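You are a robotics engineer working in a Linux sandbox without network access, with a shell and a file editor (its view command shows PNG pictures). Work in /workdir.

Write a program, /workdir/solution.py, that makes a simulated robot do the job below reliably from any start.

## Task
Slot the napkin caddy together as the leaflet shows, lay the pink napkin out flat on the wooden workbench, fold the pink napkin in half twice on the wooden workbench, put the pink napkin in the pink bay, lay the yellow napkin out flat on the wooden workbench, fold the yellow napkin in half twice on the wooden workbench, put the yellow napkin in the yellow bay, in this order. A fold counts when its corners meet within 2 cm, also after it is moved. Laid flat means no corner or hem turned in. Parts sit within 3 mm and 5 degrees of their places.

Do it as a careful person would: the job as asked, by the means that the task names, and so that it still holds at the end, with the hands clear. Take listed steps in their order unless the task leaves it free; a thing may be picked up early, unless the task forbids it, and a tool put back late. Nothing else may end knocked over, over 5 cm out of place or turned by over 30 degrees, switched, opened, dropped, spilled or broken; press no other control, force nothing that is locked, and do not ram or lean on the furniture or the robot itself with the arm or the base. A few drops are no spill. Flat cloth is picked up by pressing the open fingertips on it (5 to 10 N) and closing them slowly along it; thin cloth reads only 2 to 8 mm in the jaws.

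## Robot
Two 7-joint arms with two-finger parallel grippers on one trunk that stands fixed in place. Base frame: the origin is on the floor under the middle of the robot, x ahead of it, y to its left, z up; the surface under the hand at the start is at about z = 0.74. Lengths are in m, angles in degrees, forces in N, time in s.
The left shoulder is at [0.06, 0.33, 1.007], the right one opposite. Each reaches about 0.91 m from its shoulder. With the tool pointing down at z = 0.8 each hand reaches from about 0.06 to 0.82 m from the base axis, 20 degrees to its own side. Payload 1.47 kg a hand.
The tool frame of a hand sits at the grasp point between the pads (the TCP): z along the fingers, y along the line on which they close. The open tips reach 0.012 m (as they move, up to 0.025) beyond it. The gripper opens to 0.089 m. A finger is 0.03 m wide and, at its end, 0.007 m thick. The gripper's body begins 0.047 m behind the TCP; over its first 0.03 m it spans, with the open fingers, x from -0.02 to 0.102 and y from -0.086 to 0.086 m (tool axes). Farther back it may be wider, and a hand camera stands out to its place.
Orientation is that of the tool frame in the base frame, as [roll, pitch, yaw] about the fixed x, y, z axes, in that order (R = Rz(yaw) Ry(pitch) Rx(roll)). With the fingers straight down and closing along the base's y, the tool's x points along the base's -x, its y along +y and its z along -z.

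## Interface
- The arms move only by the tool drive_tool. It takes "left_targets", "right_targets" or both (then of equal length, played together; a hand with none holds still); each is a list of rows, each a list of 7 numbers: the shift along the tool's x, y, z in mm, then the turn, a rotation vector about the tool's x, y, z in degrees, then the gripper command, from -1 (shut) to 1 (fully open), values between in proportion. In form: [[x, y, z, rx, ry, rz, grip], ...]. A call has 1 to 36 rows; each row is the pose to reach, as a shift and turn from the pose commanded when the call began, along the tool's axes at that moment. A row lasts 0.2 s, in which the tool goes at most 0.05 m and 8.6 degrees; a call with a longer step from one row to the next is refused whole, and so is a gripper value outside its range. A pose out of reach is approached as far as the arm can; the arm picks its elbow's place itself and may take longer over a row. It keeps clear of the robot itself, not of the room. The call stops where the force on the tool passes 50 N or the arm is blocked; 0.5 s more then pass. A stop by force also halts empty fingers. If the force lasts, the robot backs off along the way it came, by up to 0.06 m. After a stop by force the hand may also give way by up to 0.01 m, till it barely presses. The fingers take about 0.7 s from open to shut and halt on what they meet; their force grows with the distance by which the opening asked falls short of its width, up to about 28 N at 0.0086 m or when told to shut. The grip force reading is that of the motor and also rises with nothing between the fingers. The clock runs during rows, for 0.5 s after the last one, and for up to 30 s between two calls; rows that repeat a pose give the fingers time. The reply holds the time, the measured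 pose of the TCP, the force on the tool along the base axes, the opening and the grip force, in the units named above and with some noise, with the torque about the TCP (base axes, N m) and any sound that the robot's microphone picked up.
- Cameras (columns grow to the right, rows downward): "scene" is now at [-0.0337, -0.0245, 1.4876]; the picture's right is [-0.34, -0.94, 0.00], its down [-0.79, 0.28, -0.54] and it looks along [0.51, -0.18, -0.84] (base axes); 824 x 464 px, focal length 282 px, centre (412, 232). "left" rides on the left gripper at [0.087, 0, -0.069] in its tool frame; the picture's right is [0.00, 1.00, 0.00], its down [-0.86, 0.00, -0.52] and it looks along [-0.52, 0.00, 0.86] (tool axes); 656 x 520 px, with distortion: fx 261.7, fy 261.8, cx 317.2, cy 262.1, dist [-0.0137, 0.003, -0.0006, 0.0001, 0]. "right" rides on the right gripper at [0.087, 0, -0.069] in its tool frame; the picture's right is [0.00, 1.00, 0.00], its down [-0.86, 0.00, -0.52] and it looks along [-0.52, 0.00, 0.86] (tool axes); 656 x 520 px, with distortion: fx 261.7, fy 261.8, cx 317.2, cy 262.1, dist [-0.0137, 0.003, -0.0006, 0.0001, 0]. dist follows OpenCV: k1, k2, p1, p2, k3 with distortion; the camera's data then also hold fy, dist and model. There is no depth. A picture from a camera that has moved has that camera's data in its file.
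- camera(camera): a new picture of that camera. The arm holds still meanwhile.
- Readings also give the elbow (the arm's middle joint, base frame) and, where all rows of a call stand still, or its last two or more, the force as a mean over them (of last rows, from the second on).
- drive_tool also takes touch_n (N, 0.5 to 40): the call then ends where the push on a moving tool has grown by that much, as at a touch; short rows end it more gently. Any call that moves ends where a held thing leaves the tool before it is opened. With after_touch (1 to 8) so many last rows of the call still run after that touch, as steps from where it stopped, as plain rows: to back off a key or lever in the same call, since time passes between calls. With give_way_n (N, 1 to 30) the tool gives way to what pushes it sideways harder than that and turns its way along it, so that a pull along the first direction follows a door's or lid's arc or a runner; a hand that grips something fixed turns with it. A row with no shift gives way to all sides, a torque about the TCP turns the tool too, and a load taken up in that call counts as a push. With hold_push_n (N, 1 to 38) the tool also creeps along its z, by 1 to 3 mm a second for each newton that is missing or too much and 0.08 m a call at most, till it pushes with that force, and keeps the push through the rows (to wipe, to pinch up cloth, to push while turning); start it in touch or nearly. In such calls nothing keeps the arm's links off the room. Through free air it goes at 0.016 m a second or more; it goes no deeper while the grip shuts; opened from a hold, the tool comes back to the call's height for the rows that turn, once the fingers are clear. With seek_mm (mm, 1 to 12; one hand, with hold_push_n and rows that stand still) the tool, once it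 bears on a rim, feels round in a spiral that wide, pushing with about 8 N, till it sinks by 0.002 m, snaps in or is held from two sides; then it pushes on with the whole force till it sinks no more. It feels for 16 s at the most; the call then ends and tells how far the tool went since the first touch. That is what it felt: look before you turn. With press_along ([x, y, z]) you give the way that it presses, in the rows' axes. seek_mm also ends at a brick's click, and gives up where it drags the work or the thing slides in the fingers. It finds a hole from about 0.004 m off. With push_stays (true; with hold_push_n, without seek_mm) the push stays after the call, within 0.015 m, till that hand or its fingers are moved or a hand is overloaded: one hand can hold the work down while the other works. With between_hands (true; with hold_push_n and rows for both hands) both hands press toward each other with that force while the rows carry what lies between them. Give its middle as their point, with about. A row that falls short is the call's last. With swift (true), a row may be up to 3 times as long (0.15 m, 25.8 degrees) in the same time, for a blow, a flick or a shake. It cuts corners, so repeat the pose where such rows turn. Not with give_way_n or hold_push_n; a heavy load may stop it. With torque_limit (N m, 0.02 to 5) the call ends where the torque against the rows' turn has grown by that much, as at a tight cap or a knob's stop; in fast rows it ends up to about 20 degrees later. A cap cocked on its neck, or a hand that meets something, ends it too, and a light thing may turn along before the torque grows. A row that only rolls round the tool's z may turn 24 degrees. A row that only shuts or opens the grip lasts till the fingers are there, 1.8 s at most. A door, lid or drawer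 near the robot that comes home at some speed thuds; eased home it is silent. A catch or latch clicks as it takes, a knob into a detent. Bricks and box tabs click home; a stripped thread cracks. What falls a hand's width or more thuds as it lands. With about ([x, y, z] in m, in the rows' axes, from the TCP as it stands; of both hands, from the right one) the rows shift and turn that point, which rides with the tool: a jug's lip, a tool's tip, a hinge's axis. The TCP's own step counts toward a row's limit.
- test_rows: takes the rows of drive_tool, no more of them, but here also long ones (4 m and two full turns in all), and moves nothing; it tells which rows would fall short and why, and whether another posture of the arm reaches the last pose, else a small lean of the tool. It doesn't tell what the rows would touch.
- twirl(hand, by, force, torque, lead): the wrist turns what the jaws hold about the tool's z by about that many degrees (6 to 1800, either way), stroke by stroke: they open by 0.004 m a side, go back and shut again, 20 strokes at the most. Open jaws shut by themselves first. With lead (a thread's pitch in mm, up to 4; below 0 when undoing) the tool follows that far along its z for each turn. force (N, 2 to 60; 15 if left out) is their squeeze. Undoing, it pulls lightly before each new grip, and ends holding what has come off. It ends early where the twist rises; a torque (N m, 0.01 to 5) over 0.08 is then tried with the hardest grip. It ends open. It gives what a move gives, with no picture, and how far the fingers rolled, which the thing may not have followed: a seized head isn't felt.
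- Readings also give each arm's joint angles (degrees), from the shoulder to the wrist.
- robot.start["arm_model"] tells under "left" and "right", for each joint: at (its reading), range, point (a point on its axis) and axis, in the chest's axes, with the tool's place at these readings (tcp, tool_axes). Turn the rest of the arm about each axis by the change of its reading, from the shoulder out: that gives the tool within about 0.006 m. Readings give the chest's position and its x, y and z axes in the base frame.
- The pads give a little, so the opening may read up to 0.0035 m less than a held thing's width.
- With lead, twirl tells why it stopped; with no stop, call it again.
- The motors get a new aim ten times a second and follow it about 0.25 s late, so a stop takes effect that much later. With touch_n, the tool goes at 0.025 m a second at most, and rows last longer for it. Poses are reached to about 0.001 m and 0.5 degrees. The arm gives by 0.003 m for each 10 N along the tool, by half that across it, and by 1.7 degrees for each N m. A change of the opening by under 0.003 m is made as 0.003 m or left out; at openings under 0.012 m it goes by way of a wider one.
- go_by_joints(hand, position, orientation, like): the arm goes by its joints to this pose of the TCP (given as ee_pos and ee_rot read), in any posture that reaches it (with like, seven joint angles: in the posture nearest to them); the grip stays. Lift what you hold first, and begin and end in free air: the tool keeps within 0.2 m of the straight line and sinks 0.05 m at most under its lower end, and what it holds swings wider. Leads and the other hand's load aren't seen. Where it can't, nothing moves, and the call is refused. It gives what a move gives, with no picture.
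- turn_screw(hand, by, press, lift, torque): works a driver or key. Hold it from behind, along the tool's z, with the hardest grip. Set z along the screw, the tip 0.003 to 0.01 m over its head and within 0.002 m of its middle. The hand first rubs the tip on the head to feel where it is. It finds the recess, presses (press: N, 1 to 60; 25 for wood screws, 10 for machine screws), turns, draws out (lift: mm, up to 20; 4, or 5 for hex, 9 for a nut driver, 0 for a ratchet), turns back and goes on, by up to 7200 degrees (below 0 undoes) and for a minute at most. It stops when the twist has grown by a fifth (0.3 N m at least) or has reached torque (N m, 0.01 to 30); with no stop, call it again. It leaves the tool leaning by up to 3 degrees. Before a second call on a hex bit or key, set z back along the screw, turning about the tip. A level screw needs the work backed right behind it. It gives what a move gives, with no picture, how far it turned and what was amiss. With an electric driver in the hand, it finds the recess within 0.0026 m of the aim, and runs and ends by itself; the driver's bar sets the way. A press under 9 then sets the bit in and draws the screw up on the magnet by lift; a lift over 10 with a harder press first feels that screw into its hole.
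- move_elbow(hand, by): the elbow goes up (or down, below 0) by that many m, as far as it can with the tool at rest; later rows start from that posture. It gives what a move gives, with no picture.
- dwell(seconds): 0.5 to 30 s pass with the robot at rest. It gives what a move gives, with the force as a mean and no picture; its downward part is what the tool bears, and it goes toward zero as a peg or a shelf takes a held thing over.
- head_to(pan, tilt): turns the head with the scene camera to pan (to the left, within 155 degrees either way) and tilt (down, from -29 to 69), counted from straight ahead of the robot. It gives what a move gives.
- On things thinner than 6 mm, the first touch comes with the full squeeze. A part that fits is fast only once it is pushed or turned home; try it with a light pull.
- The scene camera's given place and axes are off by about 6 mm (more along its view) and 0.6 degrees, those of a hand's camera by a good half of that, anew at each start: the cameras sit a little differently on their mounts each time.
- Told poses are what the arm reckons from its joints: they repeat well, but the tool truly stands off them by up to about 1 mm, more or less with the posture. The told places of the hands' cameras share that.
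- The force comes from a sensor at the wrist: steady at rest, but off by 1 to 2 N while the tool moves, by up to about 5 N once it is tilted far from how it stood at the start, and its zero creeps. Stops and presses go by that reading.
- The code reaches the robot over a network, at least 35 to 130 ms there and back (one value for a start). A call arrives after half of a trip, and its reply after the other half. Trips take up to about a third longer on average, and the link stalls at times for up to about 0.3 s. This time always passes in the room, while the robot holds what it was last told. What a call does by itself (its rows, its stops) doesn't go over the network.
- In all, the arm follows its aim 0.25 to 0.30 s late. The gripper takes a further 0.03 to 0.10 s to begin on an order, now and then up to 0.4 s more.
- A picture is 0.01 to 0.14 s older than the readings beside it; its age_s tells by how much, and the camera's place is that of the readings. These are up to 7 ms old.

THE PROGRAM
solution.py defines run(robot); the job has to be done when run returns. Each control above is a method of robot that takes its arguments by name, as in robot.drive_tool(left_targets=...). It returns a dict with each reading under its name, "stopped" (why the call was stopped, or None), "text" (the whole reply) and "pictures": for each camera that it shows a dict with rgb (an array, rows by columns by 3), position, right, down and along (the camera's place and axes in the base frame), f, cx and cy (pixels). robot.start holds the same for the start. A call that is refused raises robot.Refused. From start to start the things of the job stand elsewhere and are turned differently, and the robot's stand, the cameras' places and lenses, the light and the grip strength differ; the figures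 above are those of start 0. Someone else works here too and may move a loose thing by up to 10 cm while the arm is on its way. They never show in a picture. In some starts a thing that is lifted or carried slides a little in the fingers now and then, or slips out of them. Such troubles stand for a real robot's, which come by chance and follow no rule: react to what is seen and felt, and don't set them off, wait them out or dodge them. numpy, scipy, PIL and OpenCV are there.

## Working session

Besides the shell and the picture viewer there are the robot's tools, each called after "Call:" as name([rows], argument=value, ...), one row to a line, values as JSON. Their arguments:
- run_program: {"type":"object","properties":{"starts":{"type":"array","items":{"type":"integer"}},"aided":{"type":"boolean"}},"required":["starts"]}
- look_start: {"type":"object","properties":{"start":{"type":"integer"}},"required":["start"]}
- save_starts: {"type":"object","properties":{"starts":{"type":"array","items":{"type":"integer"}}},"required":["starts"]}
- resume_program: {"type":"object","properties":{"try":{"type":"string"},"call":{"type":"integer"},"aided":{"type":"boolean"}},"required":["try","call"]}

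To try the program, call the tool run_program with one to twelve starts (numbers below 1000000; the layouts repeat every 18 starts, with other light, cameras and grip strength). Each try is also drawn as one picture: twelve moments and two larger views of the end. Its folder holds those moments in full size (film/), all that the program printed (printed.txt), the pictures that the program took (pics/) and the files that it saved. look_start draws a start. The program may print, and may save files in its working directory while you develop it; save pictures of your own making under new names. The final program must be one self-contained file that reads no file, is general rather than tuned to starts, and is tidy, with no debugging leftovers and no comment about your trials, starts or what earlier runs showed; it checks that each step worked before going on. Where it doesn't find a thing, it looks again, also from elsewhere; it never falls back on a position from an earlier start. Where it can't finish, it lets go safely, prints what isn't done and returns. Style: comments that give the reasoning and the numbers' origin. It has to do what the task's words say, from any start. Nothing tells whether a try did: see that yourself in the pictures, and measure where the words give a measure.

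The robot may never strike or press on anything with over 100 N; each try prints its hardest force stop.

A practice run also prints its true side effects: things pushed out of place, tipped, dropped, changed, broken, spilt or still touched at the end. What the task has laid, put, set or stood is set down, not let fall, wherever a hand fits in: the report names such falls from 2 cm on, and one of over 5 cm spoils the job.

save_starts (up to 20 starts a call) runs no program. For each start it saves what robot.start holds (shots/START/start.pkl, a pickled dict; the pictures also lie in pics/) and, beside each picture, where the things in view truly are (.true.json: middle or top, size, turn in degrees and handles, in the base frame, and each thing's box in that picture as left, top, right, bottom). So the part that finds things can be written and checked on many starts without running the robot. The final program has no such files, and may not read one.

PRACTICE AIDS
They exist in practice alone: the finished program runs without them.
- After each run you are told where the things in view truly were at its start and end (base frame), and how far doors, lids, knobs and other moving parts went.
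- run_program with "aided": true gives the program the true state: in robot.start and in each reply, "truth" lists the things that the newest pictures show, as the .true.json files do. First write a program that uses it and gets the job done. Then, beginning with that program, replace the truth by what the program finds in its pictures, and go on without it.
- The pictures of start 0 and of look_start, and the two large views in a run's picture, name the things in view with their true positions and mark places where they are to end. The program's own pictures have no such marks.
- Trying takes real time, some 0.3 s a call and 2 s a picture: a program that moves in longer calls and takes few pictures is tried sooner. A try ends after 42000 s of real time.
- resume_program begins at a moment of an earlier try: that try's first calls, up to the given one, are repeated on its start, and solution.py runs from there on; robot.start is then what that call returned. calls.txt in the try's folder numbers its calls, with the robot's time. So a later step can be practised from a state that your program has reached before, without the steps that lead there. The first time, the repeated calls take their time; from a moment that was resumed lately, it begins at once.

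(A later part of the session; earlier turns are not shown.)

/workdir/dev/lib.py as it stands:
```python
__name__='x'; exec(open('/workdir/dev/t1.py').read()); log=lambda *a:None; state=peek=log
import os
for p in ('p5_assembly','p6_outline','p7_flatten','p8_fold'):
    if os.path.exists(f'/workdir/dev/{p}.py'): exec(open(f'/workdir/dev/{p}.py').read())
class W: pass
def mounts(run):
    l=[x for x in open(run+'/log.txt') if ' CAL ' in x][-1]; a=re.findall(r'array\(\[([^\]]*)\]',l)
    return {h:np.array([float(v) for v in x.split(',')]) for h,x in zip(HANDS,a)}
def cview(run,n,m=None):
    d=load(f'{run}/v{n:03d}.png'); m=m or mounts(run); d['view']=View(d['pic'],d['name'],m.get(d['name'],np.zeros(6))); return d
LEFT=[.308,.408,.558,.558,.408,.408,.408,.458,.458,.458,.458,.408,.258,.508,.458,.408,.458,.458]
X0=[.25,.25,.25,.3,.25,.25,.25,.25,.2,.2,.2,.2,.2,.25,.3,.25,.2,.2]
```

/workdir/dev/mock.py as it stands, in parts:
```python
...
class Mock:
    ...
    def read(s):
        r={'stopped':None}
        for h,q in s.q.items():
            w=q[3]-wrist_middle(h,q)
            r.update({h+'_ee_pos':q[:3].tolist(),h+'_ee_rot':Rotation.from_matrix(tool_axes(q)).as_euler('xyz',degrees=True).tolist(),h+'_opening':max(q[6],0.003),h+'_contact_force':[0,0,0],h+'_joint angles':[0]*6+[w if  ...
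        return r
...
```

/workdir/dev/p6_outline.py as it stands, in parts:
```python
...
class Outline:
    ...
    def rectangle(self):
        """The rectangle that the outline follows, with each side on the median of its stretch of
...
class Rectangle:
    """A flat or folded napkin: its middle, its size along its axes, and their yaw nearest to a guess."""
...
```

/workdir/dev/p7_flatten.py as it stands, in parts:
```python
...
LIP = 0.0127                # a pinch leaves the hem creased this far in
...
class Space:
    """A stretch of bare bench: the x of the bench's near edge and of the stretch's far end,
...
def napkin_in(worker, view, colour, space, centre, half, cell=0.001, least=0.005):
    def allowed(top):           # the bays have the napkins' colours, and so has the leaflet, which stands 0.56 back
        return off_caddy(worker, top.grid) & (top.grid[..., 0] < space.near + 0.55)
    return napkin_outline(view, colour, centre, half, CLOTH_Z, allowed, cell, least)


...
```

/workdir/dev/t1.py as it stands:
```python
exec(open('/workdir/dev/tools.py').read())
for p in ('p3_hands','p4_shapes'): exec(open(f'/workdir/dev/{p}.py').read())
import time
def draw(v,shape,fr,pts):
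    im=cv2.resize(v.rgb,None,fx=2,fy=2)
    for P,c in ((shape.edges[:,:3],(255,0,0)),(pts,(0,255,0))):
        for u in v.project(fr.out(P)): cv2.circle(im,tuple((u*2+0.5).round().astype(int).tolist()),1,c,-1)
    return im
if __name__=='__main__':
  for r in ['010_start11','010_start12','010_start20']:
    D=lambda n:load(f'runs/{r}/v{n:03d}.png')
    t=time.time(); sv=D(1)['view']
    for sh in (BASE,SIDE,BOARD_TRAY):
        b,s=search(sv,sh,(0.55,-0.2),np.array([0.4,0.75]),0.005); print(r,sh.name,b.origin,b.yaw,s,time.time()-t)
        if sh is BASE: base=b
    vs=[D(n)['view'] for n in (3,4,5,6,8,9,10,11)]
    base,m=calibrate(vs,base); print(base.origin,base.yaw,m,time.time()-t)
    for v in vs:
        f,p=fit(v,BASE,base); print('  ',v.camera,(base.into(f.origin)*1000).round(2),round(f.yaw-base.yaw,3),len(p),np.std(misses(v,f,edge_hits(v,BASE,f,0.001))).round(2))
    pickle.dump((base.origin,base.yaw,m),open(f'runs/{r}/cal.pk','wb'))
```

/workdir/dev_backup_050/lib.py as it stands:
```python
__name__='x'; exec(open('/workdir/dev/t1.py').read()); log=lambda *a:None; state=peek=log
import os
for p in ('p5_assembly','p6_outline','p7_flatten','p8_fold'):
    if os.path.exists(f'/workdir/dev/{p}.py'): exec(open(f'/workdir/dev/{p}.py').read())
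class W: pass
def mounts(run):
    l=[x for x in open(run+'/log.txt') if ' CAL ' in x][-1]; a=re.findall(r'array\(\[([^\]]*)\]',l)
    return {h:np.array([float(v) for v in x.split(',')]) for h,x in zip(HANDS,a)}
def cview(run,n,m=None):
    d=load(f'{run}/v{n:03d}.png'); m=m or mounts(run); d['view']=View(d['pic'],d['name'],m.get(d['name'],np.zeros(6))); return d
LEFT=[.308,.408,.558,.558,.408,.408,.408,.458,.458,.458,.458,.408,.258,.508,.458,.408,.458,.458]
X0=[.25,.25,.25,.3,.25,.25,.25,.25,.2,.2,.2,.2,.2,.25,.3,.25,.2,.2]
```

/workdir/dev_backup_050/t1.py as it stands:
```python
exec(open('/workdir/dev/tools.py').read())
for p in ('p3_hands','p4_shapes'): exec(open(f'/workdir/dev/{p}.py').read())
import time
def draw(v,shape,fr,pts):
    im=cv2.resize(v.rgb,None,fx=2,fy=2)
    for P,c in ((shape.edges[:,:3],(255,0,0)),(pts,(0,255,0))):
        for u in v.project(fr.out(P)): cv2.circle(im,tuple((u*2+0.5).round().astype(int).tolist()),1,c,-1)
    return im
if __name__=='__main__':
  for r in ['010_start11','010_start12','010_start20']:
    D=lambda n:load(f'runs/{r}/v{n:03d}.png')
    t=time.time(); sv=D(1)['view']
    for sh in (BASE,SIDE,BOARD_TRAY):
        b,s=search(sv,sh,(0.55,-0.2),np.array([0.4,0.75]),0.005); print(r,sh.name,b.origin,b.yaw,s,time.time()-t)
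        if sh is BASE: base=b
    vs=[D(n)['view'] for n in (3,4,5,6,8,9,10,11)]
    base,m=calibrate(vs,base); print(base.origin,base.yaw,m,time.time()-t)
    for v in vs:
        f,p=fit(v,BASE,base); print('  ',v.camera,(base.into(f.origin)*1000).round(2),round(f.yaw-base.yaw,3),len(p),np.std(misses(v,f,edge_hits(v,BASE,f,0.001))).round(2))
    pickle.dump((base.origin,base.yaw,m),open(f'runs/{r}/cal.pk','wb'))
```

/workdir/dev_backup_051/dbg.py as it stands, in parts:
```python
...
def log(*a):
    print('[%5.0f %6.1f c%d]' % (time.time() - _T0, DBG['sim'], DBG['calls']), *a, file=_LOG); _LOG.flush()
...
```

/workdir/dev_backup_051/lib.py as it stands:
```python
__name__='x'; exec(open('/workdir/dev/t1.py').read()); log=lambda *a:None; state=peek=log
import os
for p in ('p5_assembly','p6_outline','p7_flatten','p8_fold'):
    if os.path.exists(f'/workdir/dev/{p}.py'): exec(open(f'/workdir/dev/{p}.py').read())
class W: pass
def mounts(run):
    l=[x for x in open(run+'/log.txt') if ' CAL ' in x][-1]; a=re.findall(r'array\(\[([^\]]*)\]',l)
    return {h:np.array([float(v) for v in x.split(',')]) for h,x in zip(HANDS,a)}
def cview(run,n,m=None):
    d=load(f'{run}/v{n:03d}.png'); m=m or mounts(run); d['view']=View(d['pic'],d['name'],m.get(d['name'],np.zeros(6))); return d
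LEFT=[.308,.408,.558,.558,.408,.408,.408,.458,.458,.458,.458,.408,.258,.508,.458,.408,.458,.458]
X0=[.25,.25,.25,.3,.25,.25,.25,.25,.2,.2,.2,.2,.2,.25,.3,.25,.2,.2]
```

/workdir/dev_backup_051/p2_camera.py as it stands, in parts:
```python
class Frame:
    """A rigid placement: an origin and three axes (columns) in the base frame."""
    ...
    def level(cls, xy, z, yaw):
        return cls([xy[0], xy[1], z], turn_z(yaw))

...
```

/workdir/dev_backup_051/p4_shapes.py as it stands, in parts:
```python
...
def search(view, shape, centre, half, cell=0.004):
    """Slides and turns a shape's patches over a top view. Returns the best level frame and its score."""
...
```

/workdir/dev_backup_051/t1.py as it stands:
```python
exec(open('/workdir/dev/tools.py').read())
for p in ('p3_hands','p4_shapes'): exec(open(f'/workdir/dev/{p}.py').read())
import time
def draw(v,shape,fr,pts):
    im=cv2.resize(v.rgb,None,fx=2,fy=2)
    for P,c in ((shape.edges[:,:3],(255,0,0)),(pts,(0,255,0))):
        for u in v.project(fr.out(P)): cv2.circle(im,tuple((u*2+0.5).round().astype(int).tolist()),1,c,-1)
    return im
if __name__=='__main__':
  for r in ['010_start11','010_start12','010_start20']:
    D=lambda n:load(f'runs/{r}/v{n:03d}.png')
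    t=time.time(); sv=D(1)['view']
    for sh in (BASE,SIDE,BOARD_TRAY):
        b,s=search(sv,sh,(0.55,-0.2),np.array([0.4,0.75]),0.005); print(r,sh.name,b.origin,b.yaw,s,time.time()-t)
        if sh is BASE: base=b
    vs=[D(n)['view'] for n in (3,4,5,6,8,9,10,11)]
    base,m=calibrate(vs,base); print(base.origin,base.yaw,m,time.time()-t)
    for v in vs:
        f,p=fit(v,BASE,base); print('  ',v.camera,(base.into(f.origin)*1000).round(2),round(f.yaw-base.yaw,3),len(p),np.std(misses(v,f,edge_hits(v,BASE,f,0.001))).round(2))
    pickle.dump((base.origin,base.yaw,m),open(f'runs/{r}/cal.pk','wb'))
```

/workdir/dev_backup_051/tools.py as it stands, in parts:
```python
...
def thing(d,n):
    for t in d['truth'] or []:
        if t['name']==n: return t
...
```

```bash
cd /workdir && cat > dev/ctrace.py <<'EOF'
import sys,re,ast,numpy as np
# ctrace.py runs : A,C,(B) relative to D per picture, in the napkin's own axes (u: toward far at fold 1, v: toward the fold-2 free end), heights
f=lambda v:','.join('%d'%round(x) for x in v)
for r in sys.argv[1:]:
    stage=None
    for l in open(r+'/log.txt'):
        if ' pic v' in l: pic=int(l.split('pic v')[1][:3])
        if 'SPOILT' in l: stage=None; print(' SPOILT',end='')
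        m=re.search(r'STATE (\w+).* d \[[^\]]*\] (\[\[.*\]\])',l)
        if not m: continue
        t=m.group(1); c=np.array(ast.literal_eval(m.group(2)))*1000
        if t=='FLAT':
            far=np.argsort(-c[:,0]); o=sorted(far[:2],key=lambda i:-c[i,1])+sorted(far[2:],key=lambda i:-c[i,1]); stage=1
            print('\n'+r[-3:],'v%d'%pic,'flat z',f(c[o,2]-741),end='')
        elif stage and t in('seen','INBAY'):
            A,B,C,D=c[o]
            if np.linalg.norm(C-D)>100: print(' | C-A',f(C-A),'D-B',f(D-B),'zC',round(C[2]-741),end='')
            else: print(' || C',f(C-D),'A',f(A-D),'B',f(B-D),end='')
            if t=='INBAY': stage=None
print()
EOF
python3 dev/ctrace.py runs/052_start{109,110,111,112,113,114,115,117,118,119}; cat dev/zoomc.py
```

```text
109 v48 flat z 9,10,0,4 | C-A 1,2,0 D-B 4,2,-3 zC 0 | C-A 1,1,-2 D-B 4,1,-2 zC -5 || C 0,-1,13 A -3,-2,3 B -3,-2,1 || C 3,2,13 A -2,3,3 B -1,3,0 || C 3,2,13 A -2,2,4 B -2,2,1 || C 4,5,11 A -2,4,3 B -1,3,0 || C 20,6,-12 A 14,-1,-8 B 6,-3,-6
109 v65 flat z 10,9,0,0 | C-A -1,3,-1 D-B 4,3,0 zC 0 | C-A -2,2,-3 D-B 4,2,0 zC -11 || C -7,-1,7 A -2,-3,4 B -3,-2,0 || C -2,8,11 A -3,3,8 B -2,4,0 || C -11,6,8 A -6,2,4 B -6,2,0
110 v51 flat z 8,3,2,3 | C-A 0,1,-3 D-B -1,-1,-5 zC 0 | C-A -1,-1,-3 D-B -1,-1,-5 zC -9 || C 1,-1,6 A 2,-3,4 B 1,2,4 || C 0,2,11 A -3,0,8 B 1,1,7 || C 12,1,-10 A 8,-3,-6 B 3,0,-4
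110 v73 flat z 3,8,1,0 | C-A -1,-2,-8 D-B -2,-5,-10 zC 0 | C-A -1,-8,-12 D-B -1,-5,-10 zC -12 || C 4,7,12 A 4,2,2 B 0,4,1 || C 8,-2,13 A 3,-3,3 B 4,0,1 || C 0,14,9 A 3,5,2 B 2,2,1
111 v46 flat z 7,14,0,5 | C-A 4,3,-2 D-B 3,3,0 zC 0 | C-A 3,-3,-9 D-B 2,3,0 zC -14 || C 0,-6,8 A -4,-4,3 B -1,-5,0 || C -5,2,12 A -5,4,5 B -5,0,0 || C -5,1,11 A -4,4,5 B -5,0,-1 || C 10,-3,-7 A 10,-4,-6 B -1,-7,2
111 v64 flat z 9,10,0,0 | C-A 1,-6,-1 D-B 4,-6,-2 zC 0 | C-A 1,-10,-4 D-B 4,-6,-2 zC -11 || C 4,14,18 A -1,2,5 B -2,4,1 || C 15,4,28 A 2,8,13 B 4,6,5 || C -1,24,16 A -4,6,3 B -3,2,0
112 v58 flat z 9,0,1,6 | C-A -1,-8,3 D-B -13,-14,-3 zC 3 | C-A -2,-5,5 D-B -13,-15,-3 zC -6 || C 10,15,20 A 5,-7,-2 B 13,15,-3 || C 14,-9,22 A -7,-6,1 B 14,-14,0 || C 14,-6,22 A -6,-5,4 B 15,-14,2 || C 22,-18,14 A -6,-5,4 B 15,-13,1 || C -4,19,-5 A 2,-4,-4 B -11,14,0
112 v75 flat z 2,9,0,0 | C-A 0,-12,-11 D-B 3,-7,-1 zC 0 | C-A -1,-12,-14 D-B 3,-7,-1 zC -3 || C 8,15,11 A 8,-2,3 B -3,7,1 || C 15,-5,18 A -2,-6,8 B 7,4,3 || C 3,22,6 A 6,3,3 B -5,6,0
113 v49 flat z 12,10,0,9 | C-A 1,-6,0 D-B 2,-1,-1 zC 0 | C-A 0,-6,0 D-B 3,-2,-1 zC -5 || C -1,3,8 A -2,-5,2 B -1,2,1 || C 3,2,8 A -5,3,1 B 1,1,0 || C 15,5,-5 A 14,-1,-3 B 4,0,0
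113 v64 flat z 9,8,0,7 | C-A 2,-13,0 D-B 11,-13,4 zC 0 | C-A 1,-12,4 D-B 10,-13,4 zC -2 || C 1,25,19 A -6,1,7 B -10,13,-4 || C 24,2,21 A 0,6,7 B 13,8,-6 || C 27,4,18 A 0,7,6 B 12,7,-7 || C -6,35,14 A -6,6,5 B -10,11,-4
114 v44 flat z 0,15,0,0 | C-A -35,70,-13 D-B -17,40,-20 zC 0 SPOILT
114 v49 flat z 11,11,6,0 | C-A 6,-3,0 D-B 2,4,0 zC 0 | C-A 5,-2,1 D-B 2,3,0 zC -3 || C 2,-6,3 A -4,-9,3 B -2,-5,0 || C -5,1,11 A -9,6,11 B -4,2,0 || C 9,-6,-13 A 10,-8,-12 B 5,-4,-7
114 v78 flat z 0,0,11,5 | C-A 0,0,-1 D-B -11,-14,-4 zC 9 | C-A -1,0,-1 D-B -11,-13,-4 zC 9 || C 3,2,5 A 2,-2,3 B 11,14,4 || C 5,-2,4 A -1,-2,2 B 13,-10,7 || C -4,11,4 A -1,1,4 B 9,15,4
115 v45 flat z 10,14,0,11 | C-A 1,3,-6 D-B 3,3,-1 zC 0 | C-A 2,-2,-11 D-B 2,3,-1 zC -11 || C 2,-3,12 A -2,-2,4 B -3,-3,0 || C -2,-1,13 A -2,2,6 B -2,3,0 || C 14,-2,-6 A 13,-1,-2 B 11,0,3
115 v60 flat z 10,9,0,0 | C-A -1,-10,-3 D-B 1,-8,-1 zC 0 | C-A -2,-11,-1 D-B 1,-7,-1 zC -5 || C 2,14,9 A 3,-1,2 B -1,7,1 || C 17,0,14 A 0,-1,7 B 8,1,1 || C -3,23,7 A -1,3,2 B -1,5,0
117 v45 flat z 11,17,10,0 | C-A 1,-3,-1 D-B 6,-5,0 zC 4 | C-A 1,-3,0 D-B 5,-6,0 zC -7 || C 2,5,12 A -3,0,5 B -5,4,0 || C 4,6,14 A -1,8,11 B 3,7,2 || C 11,7,-9 A 4,-1,-10 B 5,2,-4
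117 v60 flat z 10,2,0,0 | C-A 2,3,0 D-B 5,5,-1 zC 0 | C-A 2,1,-2 D-B 6,6,-1 zC -11 || C -5,-6,7 A -4,-7,7 B -6,-5,0 || C -5,7,9 A -7,5,9 B -5,6,0 || C -11,4,7 A -6,-2,7 B -12,-2,1
118 v43 flat z 0,1,0,13 | C-A -2,15,-19 D-B 4,-2,-4 zC 0 | C-A 1,7,-23 D-B 3,-3,-4 zC -8 || C 4,8,21 A 15,22,2 B -4,2,3 || C 7,-3,19 A 23,-14,3 B 2,5,3 || C 14,3,-5 A -2,23,-2 B 14,0,1
118 v59 flat z 10,11,0,0 | C-A 4,-8,0 D-B 3,-3,0 zC 0 | C-A 3,-7,2 D-B 3,-3,0 zC -5 || C 0,12,5 A -1,0,4 B -2,3,0 || C 13,2,10 A 0,3,7 B 4,3,0 || C -7,19,4 A -4,3,3 B -2,2,0
119 v56 flat z 5,9,6,14 | C-A 5,19,-7 D-B 2,5,-1 zC 5 | C-A 4,19,-8 D-B 1,5,-1 zC 4 || C 10,-5,7 A 12,10,2 B -1,-4,1 || C -3,-9,7 A 11,-11,3 B -4,1,0 || C -1,6,9 A 0,13,2 B -2,-2,0
119 v71 flat z 10,7,0,0 | C-A 4,-9,-4 D-B 4,-4,-5 zC 0 | C-A 4,-11,-8 D-B 4,-4,-5 zC -7 || C 7,15,15 A 1,-2,7 B -2,3,5 || C 15,-2,17 A -1,2,6 B 4,4,4 || C 7,14,-10 A 9,3,-9 B 3,1,-6
exec(open('/workdir/dev/lib.py').read())
# zoomc.py px half run:colour:n,... : raw-picture zoom round the true corners (mean), labelled
px=int(sys.argv[1]); half=float(sys.argv[2]); ims=[]
for a in sys.argv[3:]:
    r,col,ns=a.split(':'); r='/workdir/runs/'+r.replace('_','_start'); m=mounts(r) if ' CAL ' in open(r+'/log.txt').read() else {'x':0}
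    for n in ns.split(','):
        d=cview(r,int(n),m); T=thing(d,{'p':'pink','y':'yellow'}[col]+' napkin'); v=d['view']
        if T is None: ims.append(cv2.resize(v.rgb[20:480,88:548],(px,px))); continue
        c=np.array(T['own_corners']); mid=np.median(c,0); u=v.project(mid); h=half*262/np.linalg.norm(mid-v.frame.origin); k=px/2/h
        im=cv2.warpAffine(v.rgb,np.array([[k,0,px/2-k*u[0]],[0,k,px/2-k*u[1]]]),(px,px),flags=cv2.INTER_CUBIC)
        for i,p in enumerate(c):
            q=tuple(int(x) for x in (v.project(p)-u)*k+px/2); cv2.circle(im,q,2,(0,0,255),-1); cv2.putText(im,'%d:%d'%(i,round((p[2]-c[:,2].min())*1000)),(q[0]+3,q[1]-3),0,0.4,(0,0,255),1)
        cv2.putText(im,'%s v%s'%(a.split(':')[0][-3:],n),(2,px-4),0,0.45,(0,255,0),1); ims.append(im)
n=1800//px; grid([ims[i:i+n] for i in range(0,len(ims),n)],'/workdir/dev/v.png')
```

```bash
cd /workdir && cat > dev/f3.py <<'EOF'
import sys,re,ast,numpy as np
f=lambda v:','.join('%d'%round(x) for x in v)
num=lambda s:[float(x) for x in re.findall(r'-?\d+\.?\d*(?:e-?\d+)?',s)]
for r in sys.argv[1:]:
    stage=None
    for l in open(r+'/log.txt'):
        if ' pic v' in l: pic=int(l.split('pic v')[1][:3])
        if ' RECT ' in l: R=num(l.split('RECT')[1])
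        if stage and ' l[' in l and ' r[' in l: H.append([num(x) for x in re.findall(r' [lr]\[([^\]]*)\]',l)])
        if ' LIP ' in l: lip=len(H)-1; lo=l.split('LIP')[1].strip()
        m=re.search(r'STATE (\w+).* d \[[^\]]*\] (\[\[.*\]\])',l)
        if not m: continue
        t=m.group(1); c=np.array(ast.literal_eval(m.group(2)))*1000
        if t=='FLAT':
            far=np.argsort(-c[:,0]); o=sorted(far[:2],key=lambda i:-c[i,1])+sorted(far[2:],key=lambda i:-c[i,1]); stage=1; F=c[o]; R0=R; H=[]; p0=pic
        elif stage and t=='seen':
            stage=None; G=c[o]; a=np.radians(R0[2]); M=np.array([[np.cos(a),-np.sin(a)],[np.sin(a),np.cos(a)]]); mid=np.array(R0[:2])*1000
            loc=lambda p:(np.array(p)[...,:2]-mid)@M
            H=np.array(H)*1000
            print(r[-3:],'v%d'%p0,'yaw%.1f'%R0[2],'flat',' '.join(f(p) for p in loc(F)),'| grip',' '.join(f(p) for p in loc(H[lip])),'end',' '.join(f(p) for p in loc(H[-1])),'| after',' '.join(f(p) for p in loc(G)),lo)
EOF
python3 dev/f3.py runs/052_start{109,110,111,112,113,114,115,116,117,118,119}
```

```text
109 v48 yaw1.9 flat 121,126 125,-127 -123,130 -122,-124 | grip 116,108 116,-108 end -113,108 -113,-109 | after -124,128 -127,-126 -123,130 -122,-125 [0.0016, 0.0016]
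109 v65 yaw-0.5 flat 120,126 123,-127 -128,128 -124,-125 | grip 116,108 117,-108 end -112,109 -112,-108 | after -126,125 -127,-128 -127,128 -123,-125 [0.0016, 0.0016]
110 v51 yaw2.9 flat 126,125 125,-128 -125,127 -122,-126 | grip 116,108 115,-108 end -112,107 -111,-108 | after -127,125 -121,-126 -127,126 -122,-127 [0.0016, 0.0016]
110 v73 yaw-0.6 flat 130,125 125,-124 -124,124 -127,-129 | grip 116,107 118,-107 end -113,108 -114,-108 | after -123,126 -126,-124 -124,124 -128,-129 [0.0016, 0.0016]
111 v46 yaw0.8 flat 128,123 124,-121 -121,127 -122,-124 | grip 116,108 116,-108 end -111,107 -112,-108 | after -125,123 -126,-127 -121,126 -123,-124 [0.0017, 0.0017]
111 v64 yaw-0.7 flat 123,126 124,-124 -122,121 -123,-128 | grip 116,108 116,-108 end -112,108 -112,-108 | after -124,127 -126,-124 -123,121 -122,-130 [0.0017, 0.0017]
112 v58 yaw2.9 flat 123,128 125,-116 -123,120 -127,-124 | grip 116,107 116,-108 end -112,108 -112,-108 | after -123,128 -113,-111 -124,120 -126,-124 [0.0015, 0.0015]
112 v75 yaw-2.9 flat 128,128 123,-122 -120,121 -128,-128 | grip 116,108 116,-108 end -96,108 -112,-108 | after -121,130 -128,-121 -120,118 -125,-128 [0.0, 0.0015]
113 v49 yaw0.7 flat 122,130 123,-125 -124,125 -120,-126 | grip 116,107 116,-107 end -112,108 -112,-108 | after -126,131 -126,-125 -125,125 -124,-126 [0.0016, 0.0016]
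113 v64 yaw-0.4 flat 123,127 122,-122 -126,120 -128,-126 | grip 117,107 116,-108 end -113,108 -112,-108 | after -127,127 -130,-121 -125,114 -119,-134 [0.0016, 0.0016]
114 v44 yaw-2.8 flat 125,126 123,-114 -125,128 -124,-124 | grip 117,108 116,-107 end -86,108 -113,-108 | after -21,95 -106,-121 -59,163 -125,-81 [0.0004, 0.0016]
114 v49 yaw-0.2 flat 123,129 121,-127 -122,127 -125,-123 | grip 116,107 116,-108 end -111,108 -113,-108 | after -129,130 -127,-127 -123,127 -125,-123 [0.0016, 0.0016]
114 v78 yaw3.2 flat 127,128 127,-119 -119,124 -127,-125 | grip 116,108 116,-107 end -86,108 -112,-108 | after -115,126 -115,-111 -115,126 -127,-124 [0.0, 0.0016]
115 v45 yaw3.0 flat 121,123 120,-122 -126,125 -122,-124 | grip 116,108 116,-108 end -112,108 -113,-108 | after -127,124 -126,-128 -126,127 -123,-126 [0.0015, 0.0015]
115 v60 yaw-1.2 flat 122,127 126,-122 -123,117 -124,-130 | grip 116,107 115,-108 end -112,109 -112,-109 | after -125,128 -125,-122 -126,118 -124,-130 [0.0015, 0.0015]
116 v68 yaw1.0 flat 127,130 130,-115 -122,125 -121,-127 | grip 117,108 116,-108 end -112,108 -112,-108 | after -114,126 -131,-110 -121,105 -101,-146 [0.0015, 0.002]
116 v74 yaw-0.7 flat 132,126 125,-125 -120,130 -115,-120 | grip 117,108 116,-108 end -115,108 -112,-107 | after -140,114 -127,-124 -102,150 -125,-103 [0.0015, 0.0015]
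116 v88 yaw0.6 flat 131,127 122,-116 -120,123 -123,-126 | grip 116,108 116,-108 end -97,108 -112,-108 | after -130,126 -118,-114 -112,124 -110,-132 [0.0, 0.002]
117 v45 yaw0.2 flat 122,130 119,-117 -121,126 -124,-128 | grip 116,108 117,-108 end -112,107 -113,-107 | after -127,126 -128,-126 -126,123 -122,-131 [0.0015, 0.0015]
117 v60 yaw-0.0 flat 121,125 127,-125 -124,127 -120,-121 | grip 116,108 116,-108 end -112,108 -113,-107 | after -127,125 -125,-126 -125,128 -120,-121 [0.0015, 0.0015]
118 v43 yaw0.6 flat 130,122 126,-127 -122,126 -123,-124 | grip 116,108 116,-107 end -113,108 -113,-108 | after -124,109 -125,-126 -126,124 -121,-128 [0.0016, 0.0016]
118 v59 yaw0.3 flat 124,127 123,-129 -123,119 -125,-129 | grip 116,107 116,-108 end -112,108 -112,-107 | after -126,127 -127,-128 -122,119 -124,-131 [0.0016, 0.0016]
119 v56 yaw-3.0 flat 123,115 120,-128 -121,130 -123,-122 | grip 117,108 116,-107 end -113,107 -112,-108 | after -124,110 -127,-128 -120,130 -126,-123 [0.0017, 0.0017]
119 v71 yaw4.0 flat 124,124 123,-127 -125,121 -131,-127 | grip 116,107 117,-108 end -113,108 -112,-107 | after -126,127 -128,-127 -123,117 -124,-131 [0.0017, 0.0017]
```

```bash
cd /workdir && python3 dev/zoomc.py 360 0.10 052_113:y:67,68,69 052_111:y:67,68 052_112:p:61,62 052_119:y:74,75 052_109:p:51
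```

```text
(no output)
```

View /workdir/dev/v.png

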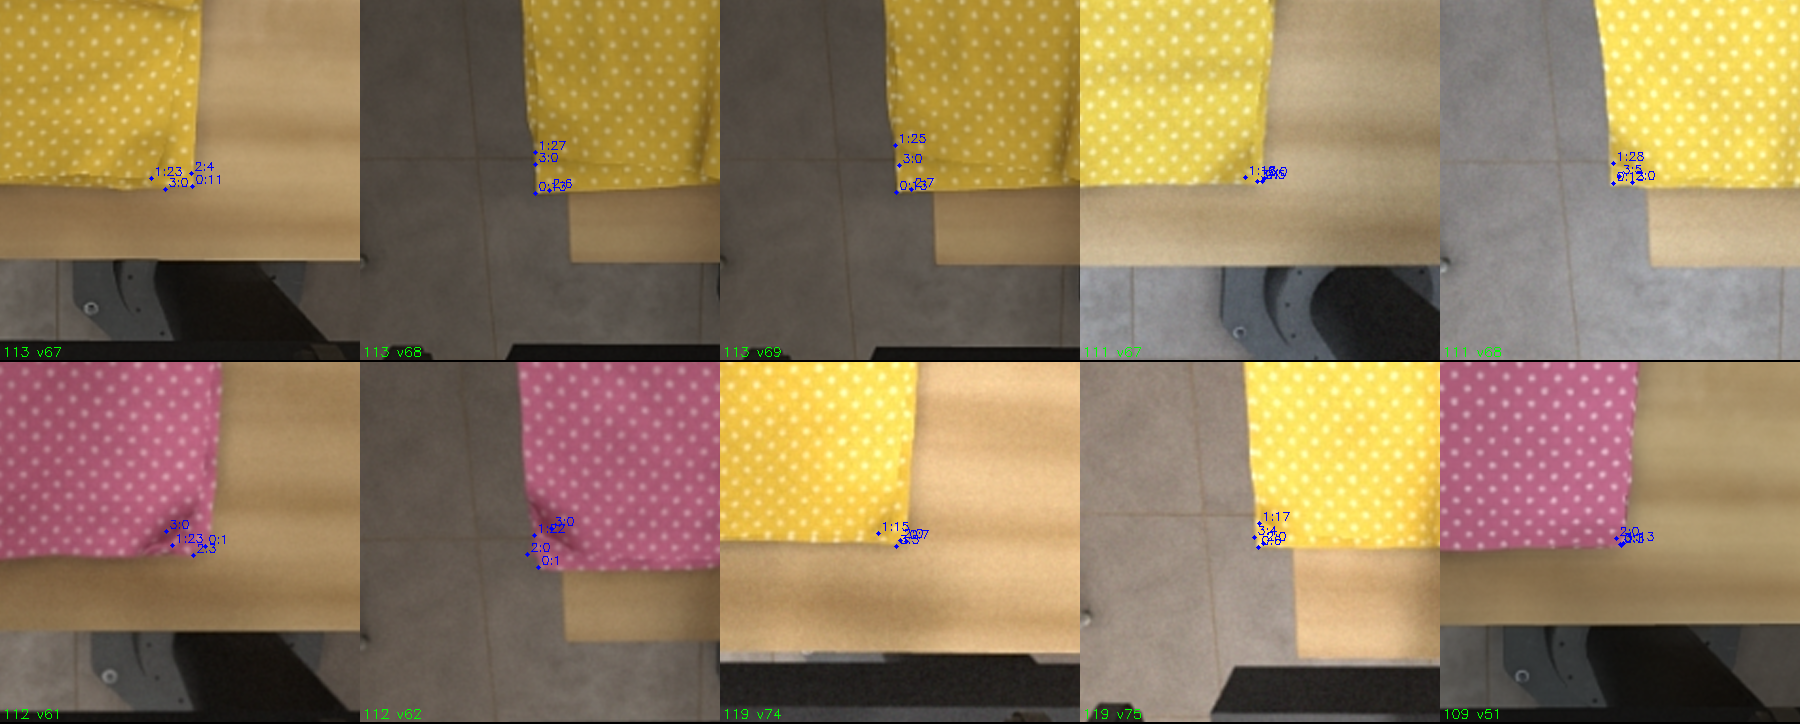

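```bash
cd /workdir && cat > dev/f4.py <<'EOF'
exec(open('/workdir/dev/lib.py').read())
import ast
f=lambda v:','.join('%d'%round(x) for x in v)
num=lambda s:[float(x) for x in re.findall(r'-?\d+\.?\d*(?:e-?\d+)?',s)]
X=[]
for r in sys.argv[1:]:
    stage=None; hist=[]; w=W(); w.caddy=Frame.level((5,5),0,0); act=''
    for l in open(r+'/log.txt'):
        if ' pic v' in l: pic=int(l.split('pic v')[1][:3])
        if ' SPACE ' in l: sp=Space(*num(l.split('SPACE')[1].replace('float64',''))[:4])
        if ' TWO ' in l: act+=l.split(' TWO ')[1][0]
        if ' ONE ' in l: act+='1'
        if ' IRON ' in l: act+='i'
        m=re.search(r'STATE (\w+).* d \[[^\]]*\] (\[\[.*\]\])',l)
        if not m: continue
        t=m.group(1); c=np.array(ast.literal_eval(m.group(2)))*1000
        if t=='FLAT':
            far=np.argsort(-c[:,0]); o=sorted(far[:2],key=lambda i:-c[i,1])+sorted(far[2:],key=lambda i:-c[i,1]); stage=1; F=c[o]; p0=pic
        elif stage and t=='seen':
            stage=None; G=c[o]; d=cview(r,p0); col=[k for k in('pink','yellow') if thing(d,k+' napkin') and np.abs(np.array(thing(d,k+' napkin')['own_corners'])[o]*1000-F).max()<1][0]
            ol=napkin_in(w,d['view'],col,sp,F.mean(0)[:2]/1000,0.25); R=Rectangle(ol,0); Q=(ol.rectangle()[0]-R.middle)@np.column_stack([R.ahead,R.left])*1000
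            pred=(Q[Q[:,0]<0,1].mean()-Q[Q[:,0]>0,1].mean())
            side=lambda a:[np.median(b[b*s>0])*1000 for b in [R.points[np.abs(R.points[:,0]-a)<0.008,1]] for s in (1,-1)]
            p2=np.mean(side(-0.11))-np.mean(side(0.11))
            tr=(G[2]-G[0])[:2]@R.left,(G[3]-G[1])[:2]@R.left
            if max(np.abs(tr))<22: X.append((pred,p2,np.mean(tr)))
            print(r[-3:],'v%d'%p0,'pred %.0f %.0f true %s |'%(pred,p2,f(tr)),' '.join((a if len(a)<3 else 'i%d'%len(a))+':'+f(h[o,2]-741) for a,h in hist[-4:]))
            hist=[]
        elif t=='seen': hist.append((act,c)); act=''
X=np.array(X); print(X.mean(0),np.corrcoef(X.T)[2],np.std(X[:,2]),np.std(X[:,2]-X[:,0]),np.std(X[:,2]-X[:,1]))
EOF
python3 dev/f4.py runs/052_start{109,110,111,112,113,114,115,117,118,119} runs/051_start{90,91,93,95,98,101,106} 2>&1 | cut -c1-150
```

```text
109 v48 pred -2 2 true 2,2 | S:0,0,0,0 F:0,0,1,11 F:11,11,0,7 i4:9,10,0,4
109 v65 pred 5 2 true 3,3 | 1:0,0,0,2 F:0,0,6,2 F:10,11,0,0 i4:10,9,0,0
110 v51 pred -1 2 true 1,-1 | S:4,0,0,3 F:12,4,3,15 i4:8,14,3,19 i18:8,3,2,3
110 v73 pred -4 -4 true -2,-5 | S:11,12,4,7 S:11,8,4,7 F:8,14,1,0 i8:3,8,1,0
111 v46 pred 4 4 true 3,3 | S:2,0,4,1 F:11,11,0,8 :11,11,0,8 i8:7,14,0,5
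111 v64 pred -2 -2 true -6,-6 | F:11,10,0,0 :11,10,0,2 i4:9,10,0,0 i10:9,10,0,0
112 v58 pred -3 -3 true -8,-13 | S:0,19,24,0 F:12,0,0,9 :12,0,0,9 i4:9,0,1,6
112 v75 pred -7 -6 true -12,-7 | S:13,0,0,7 F:4,12,0,0 i8:4,10,0,0 i16:2,9,0,0
113 v49 pred -2 -2 true -6,-1 | :0,0,5,0 S:0,0,7,0 F:10,11,1,11 i4:12,10,0,9
113 v64 pred -4 -4 true -13,-13 | 1:-2,0,0,0 S:0,2,0,0 F:12,12,0,6 i4:9,8,0,7
114 v44 pred 3 -0 true 68,39 | F:8,1,29,0 F:0,8,0,0 i4:0,16,0,0 i8:0,15,0,0
114 v49 pred -2 -0 true -3,4 | i:0,0,13,20 F:0,0,1,1 F:12,11,6,0 i8:11,11,6,0
114 v78 pred -1 -3 true 0,-13 | :8,12,0,0 S:9,11,0,0 F:0,0,14,10 i4:0,0,11,5
115 v45 pred 4 3 true 3,3 | 1:3,0,49,-1 S:0,0,0,-1 F:12,9,0,24 i8:10,14,0,11
115 v60 pred -4 -3 true -10,-8 | 1:0,21,0,0 S:0,0,0,0 F:12,11,0,0 i4:10,9,0,0
117 v45 pred -2 -2 true -3,-5 | S:0,0,0,11 F:13,12,11,0 :13,12,11,0 i4:11,17,10,0
117 v60 pred 5 2 true 3,5 | F:0,5,0,0 S:0,11,0,0 F:11,5,0,0 i4:10,2,0,0
118 v43 pred -1 -0 true 15,-2 | 1:6,0,0,2 S:13,4,0,30 F:4,11,0,24 i8:0,1,0,13
118 v59 pred -5 -2 true -8,-3 | F:0,0,5,0 F:12,11,0,0 i4:10,11,0,0 i10:10,11,0,0
119 v56 pred 5 7 true 19,5 | S:6,0,0,0 F:7,11,11,21 i4:1,9,6,14 ii:5,9,6,14
119 v71 pred -3 -0 true -9,-4 | 1:0,0,0,0 S:0,0,0,0 F:12,9,0,0 i4:10,7,0,0
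t90 v47 pred -2 -2 true 10,-12 | S:9,4,8,0 S:9,4,20,0 F:0,16,0,12 i4:0,14,-1,10
t90 v59 pred -4 -5 true 1,7 | 1:8,0,-1,0 S:10,11,-1,0 F:2,10,9,10 i4:0,6,7,9
t90 v74 pred -4 -2 true -6,-2 | 1:17,0,0,1 S:0,0,0,0 F:11,11,11,0 i4:10,10,12,0
t91 v53 pred -6 -4 true -5,-1 | 1:0,18,0,0 F:0,0,0,0 F:11,12,0,2 i4:10,9,0,1
t91 v69 pred 3 2 true 4,1 | F:0,15,0,1 F:11,0,0,0 :11,0,0,1 i4:15,0,0,0
t91 v88 pred -3 -1 true -2,-4 | F:15,12,13,0 S:0,0,15,0 F:10,11,0,12 i4:11,10,0,9
t93 v49 pred 1 2 true 1,-4 | :0,0,0,10 F:12,9,7,0 :11,9,8,0 i4:10,15,7,0
t93 v70 pred 1 -0 true 6,1 | :0,0,9,10 F:12,11,0,0 :12,11,0,0 i4:14,9,0,0
t93 v84 pred -2 0 true 5,0 | :10,0,10,14 F:7,8,0,11 :7,9,0,12 i4:0,12,0,10
t95 v47 pred 2 -1 true 2,0 | F:0,13,0,0 F:0,0,0,1 F:11,12,0,0 i4:11,11,0,0
t95 v56 pred 3 3 true 4,1 | S:0,0,0,1 F:0,4,8,12 F:11,12,8,0 i4:11,6,2,0
t95 v71 pred 4 4 true 8,8 | 1:0,0,0,38 F:12,13,1,0 :13,13,1,0 i4:9,5,1,0
t98 v44 pred -2 -2 true 0,-4 | S:4,0,3,23 F:2,13,0,11 :2,12,-1,11 i4:0,12,-1,9
t98 v60 pred 5 3 true 9,9 | F:7,11,0,0 :7,11,-5,0 i4:8,10,-5,-1 i16:7,10,-5,-1
101 v66 pred 0 4 true 0,6 | :0,0,10,0 F:12,12,0,15 i4:10,9,0,10 i16:9,7,0,10
101 v82 pred -3 1 true 5,2 | 1:0,17,0,0 F:6,0,0,3 F:0,12,0,0 i4:0,10,0,0
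106 v51 pred 2 0 true 8,-3 | :0,14,28,0 :11,11,3,0 :10,11,3,0 i4:3,7,0,0
106 v67 pred -3 -3 true -5,-2 | S:1,0,1,0 F:12,11,11,9 :12,11,11,9 i4:10,12,9,6
[-0.7739 -0.2597 -0.5228] [0.7238 0.7671 1.    ] 5.496651469080709 3.859462020813994 3.7717388103196083
```

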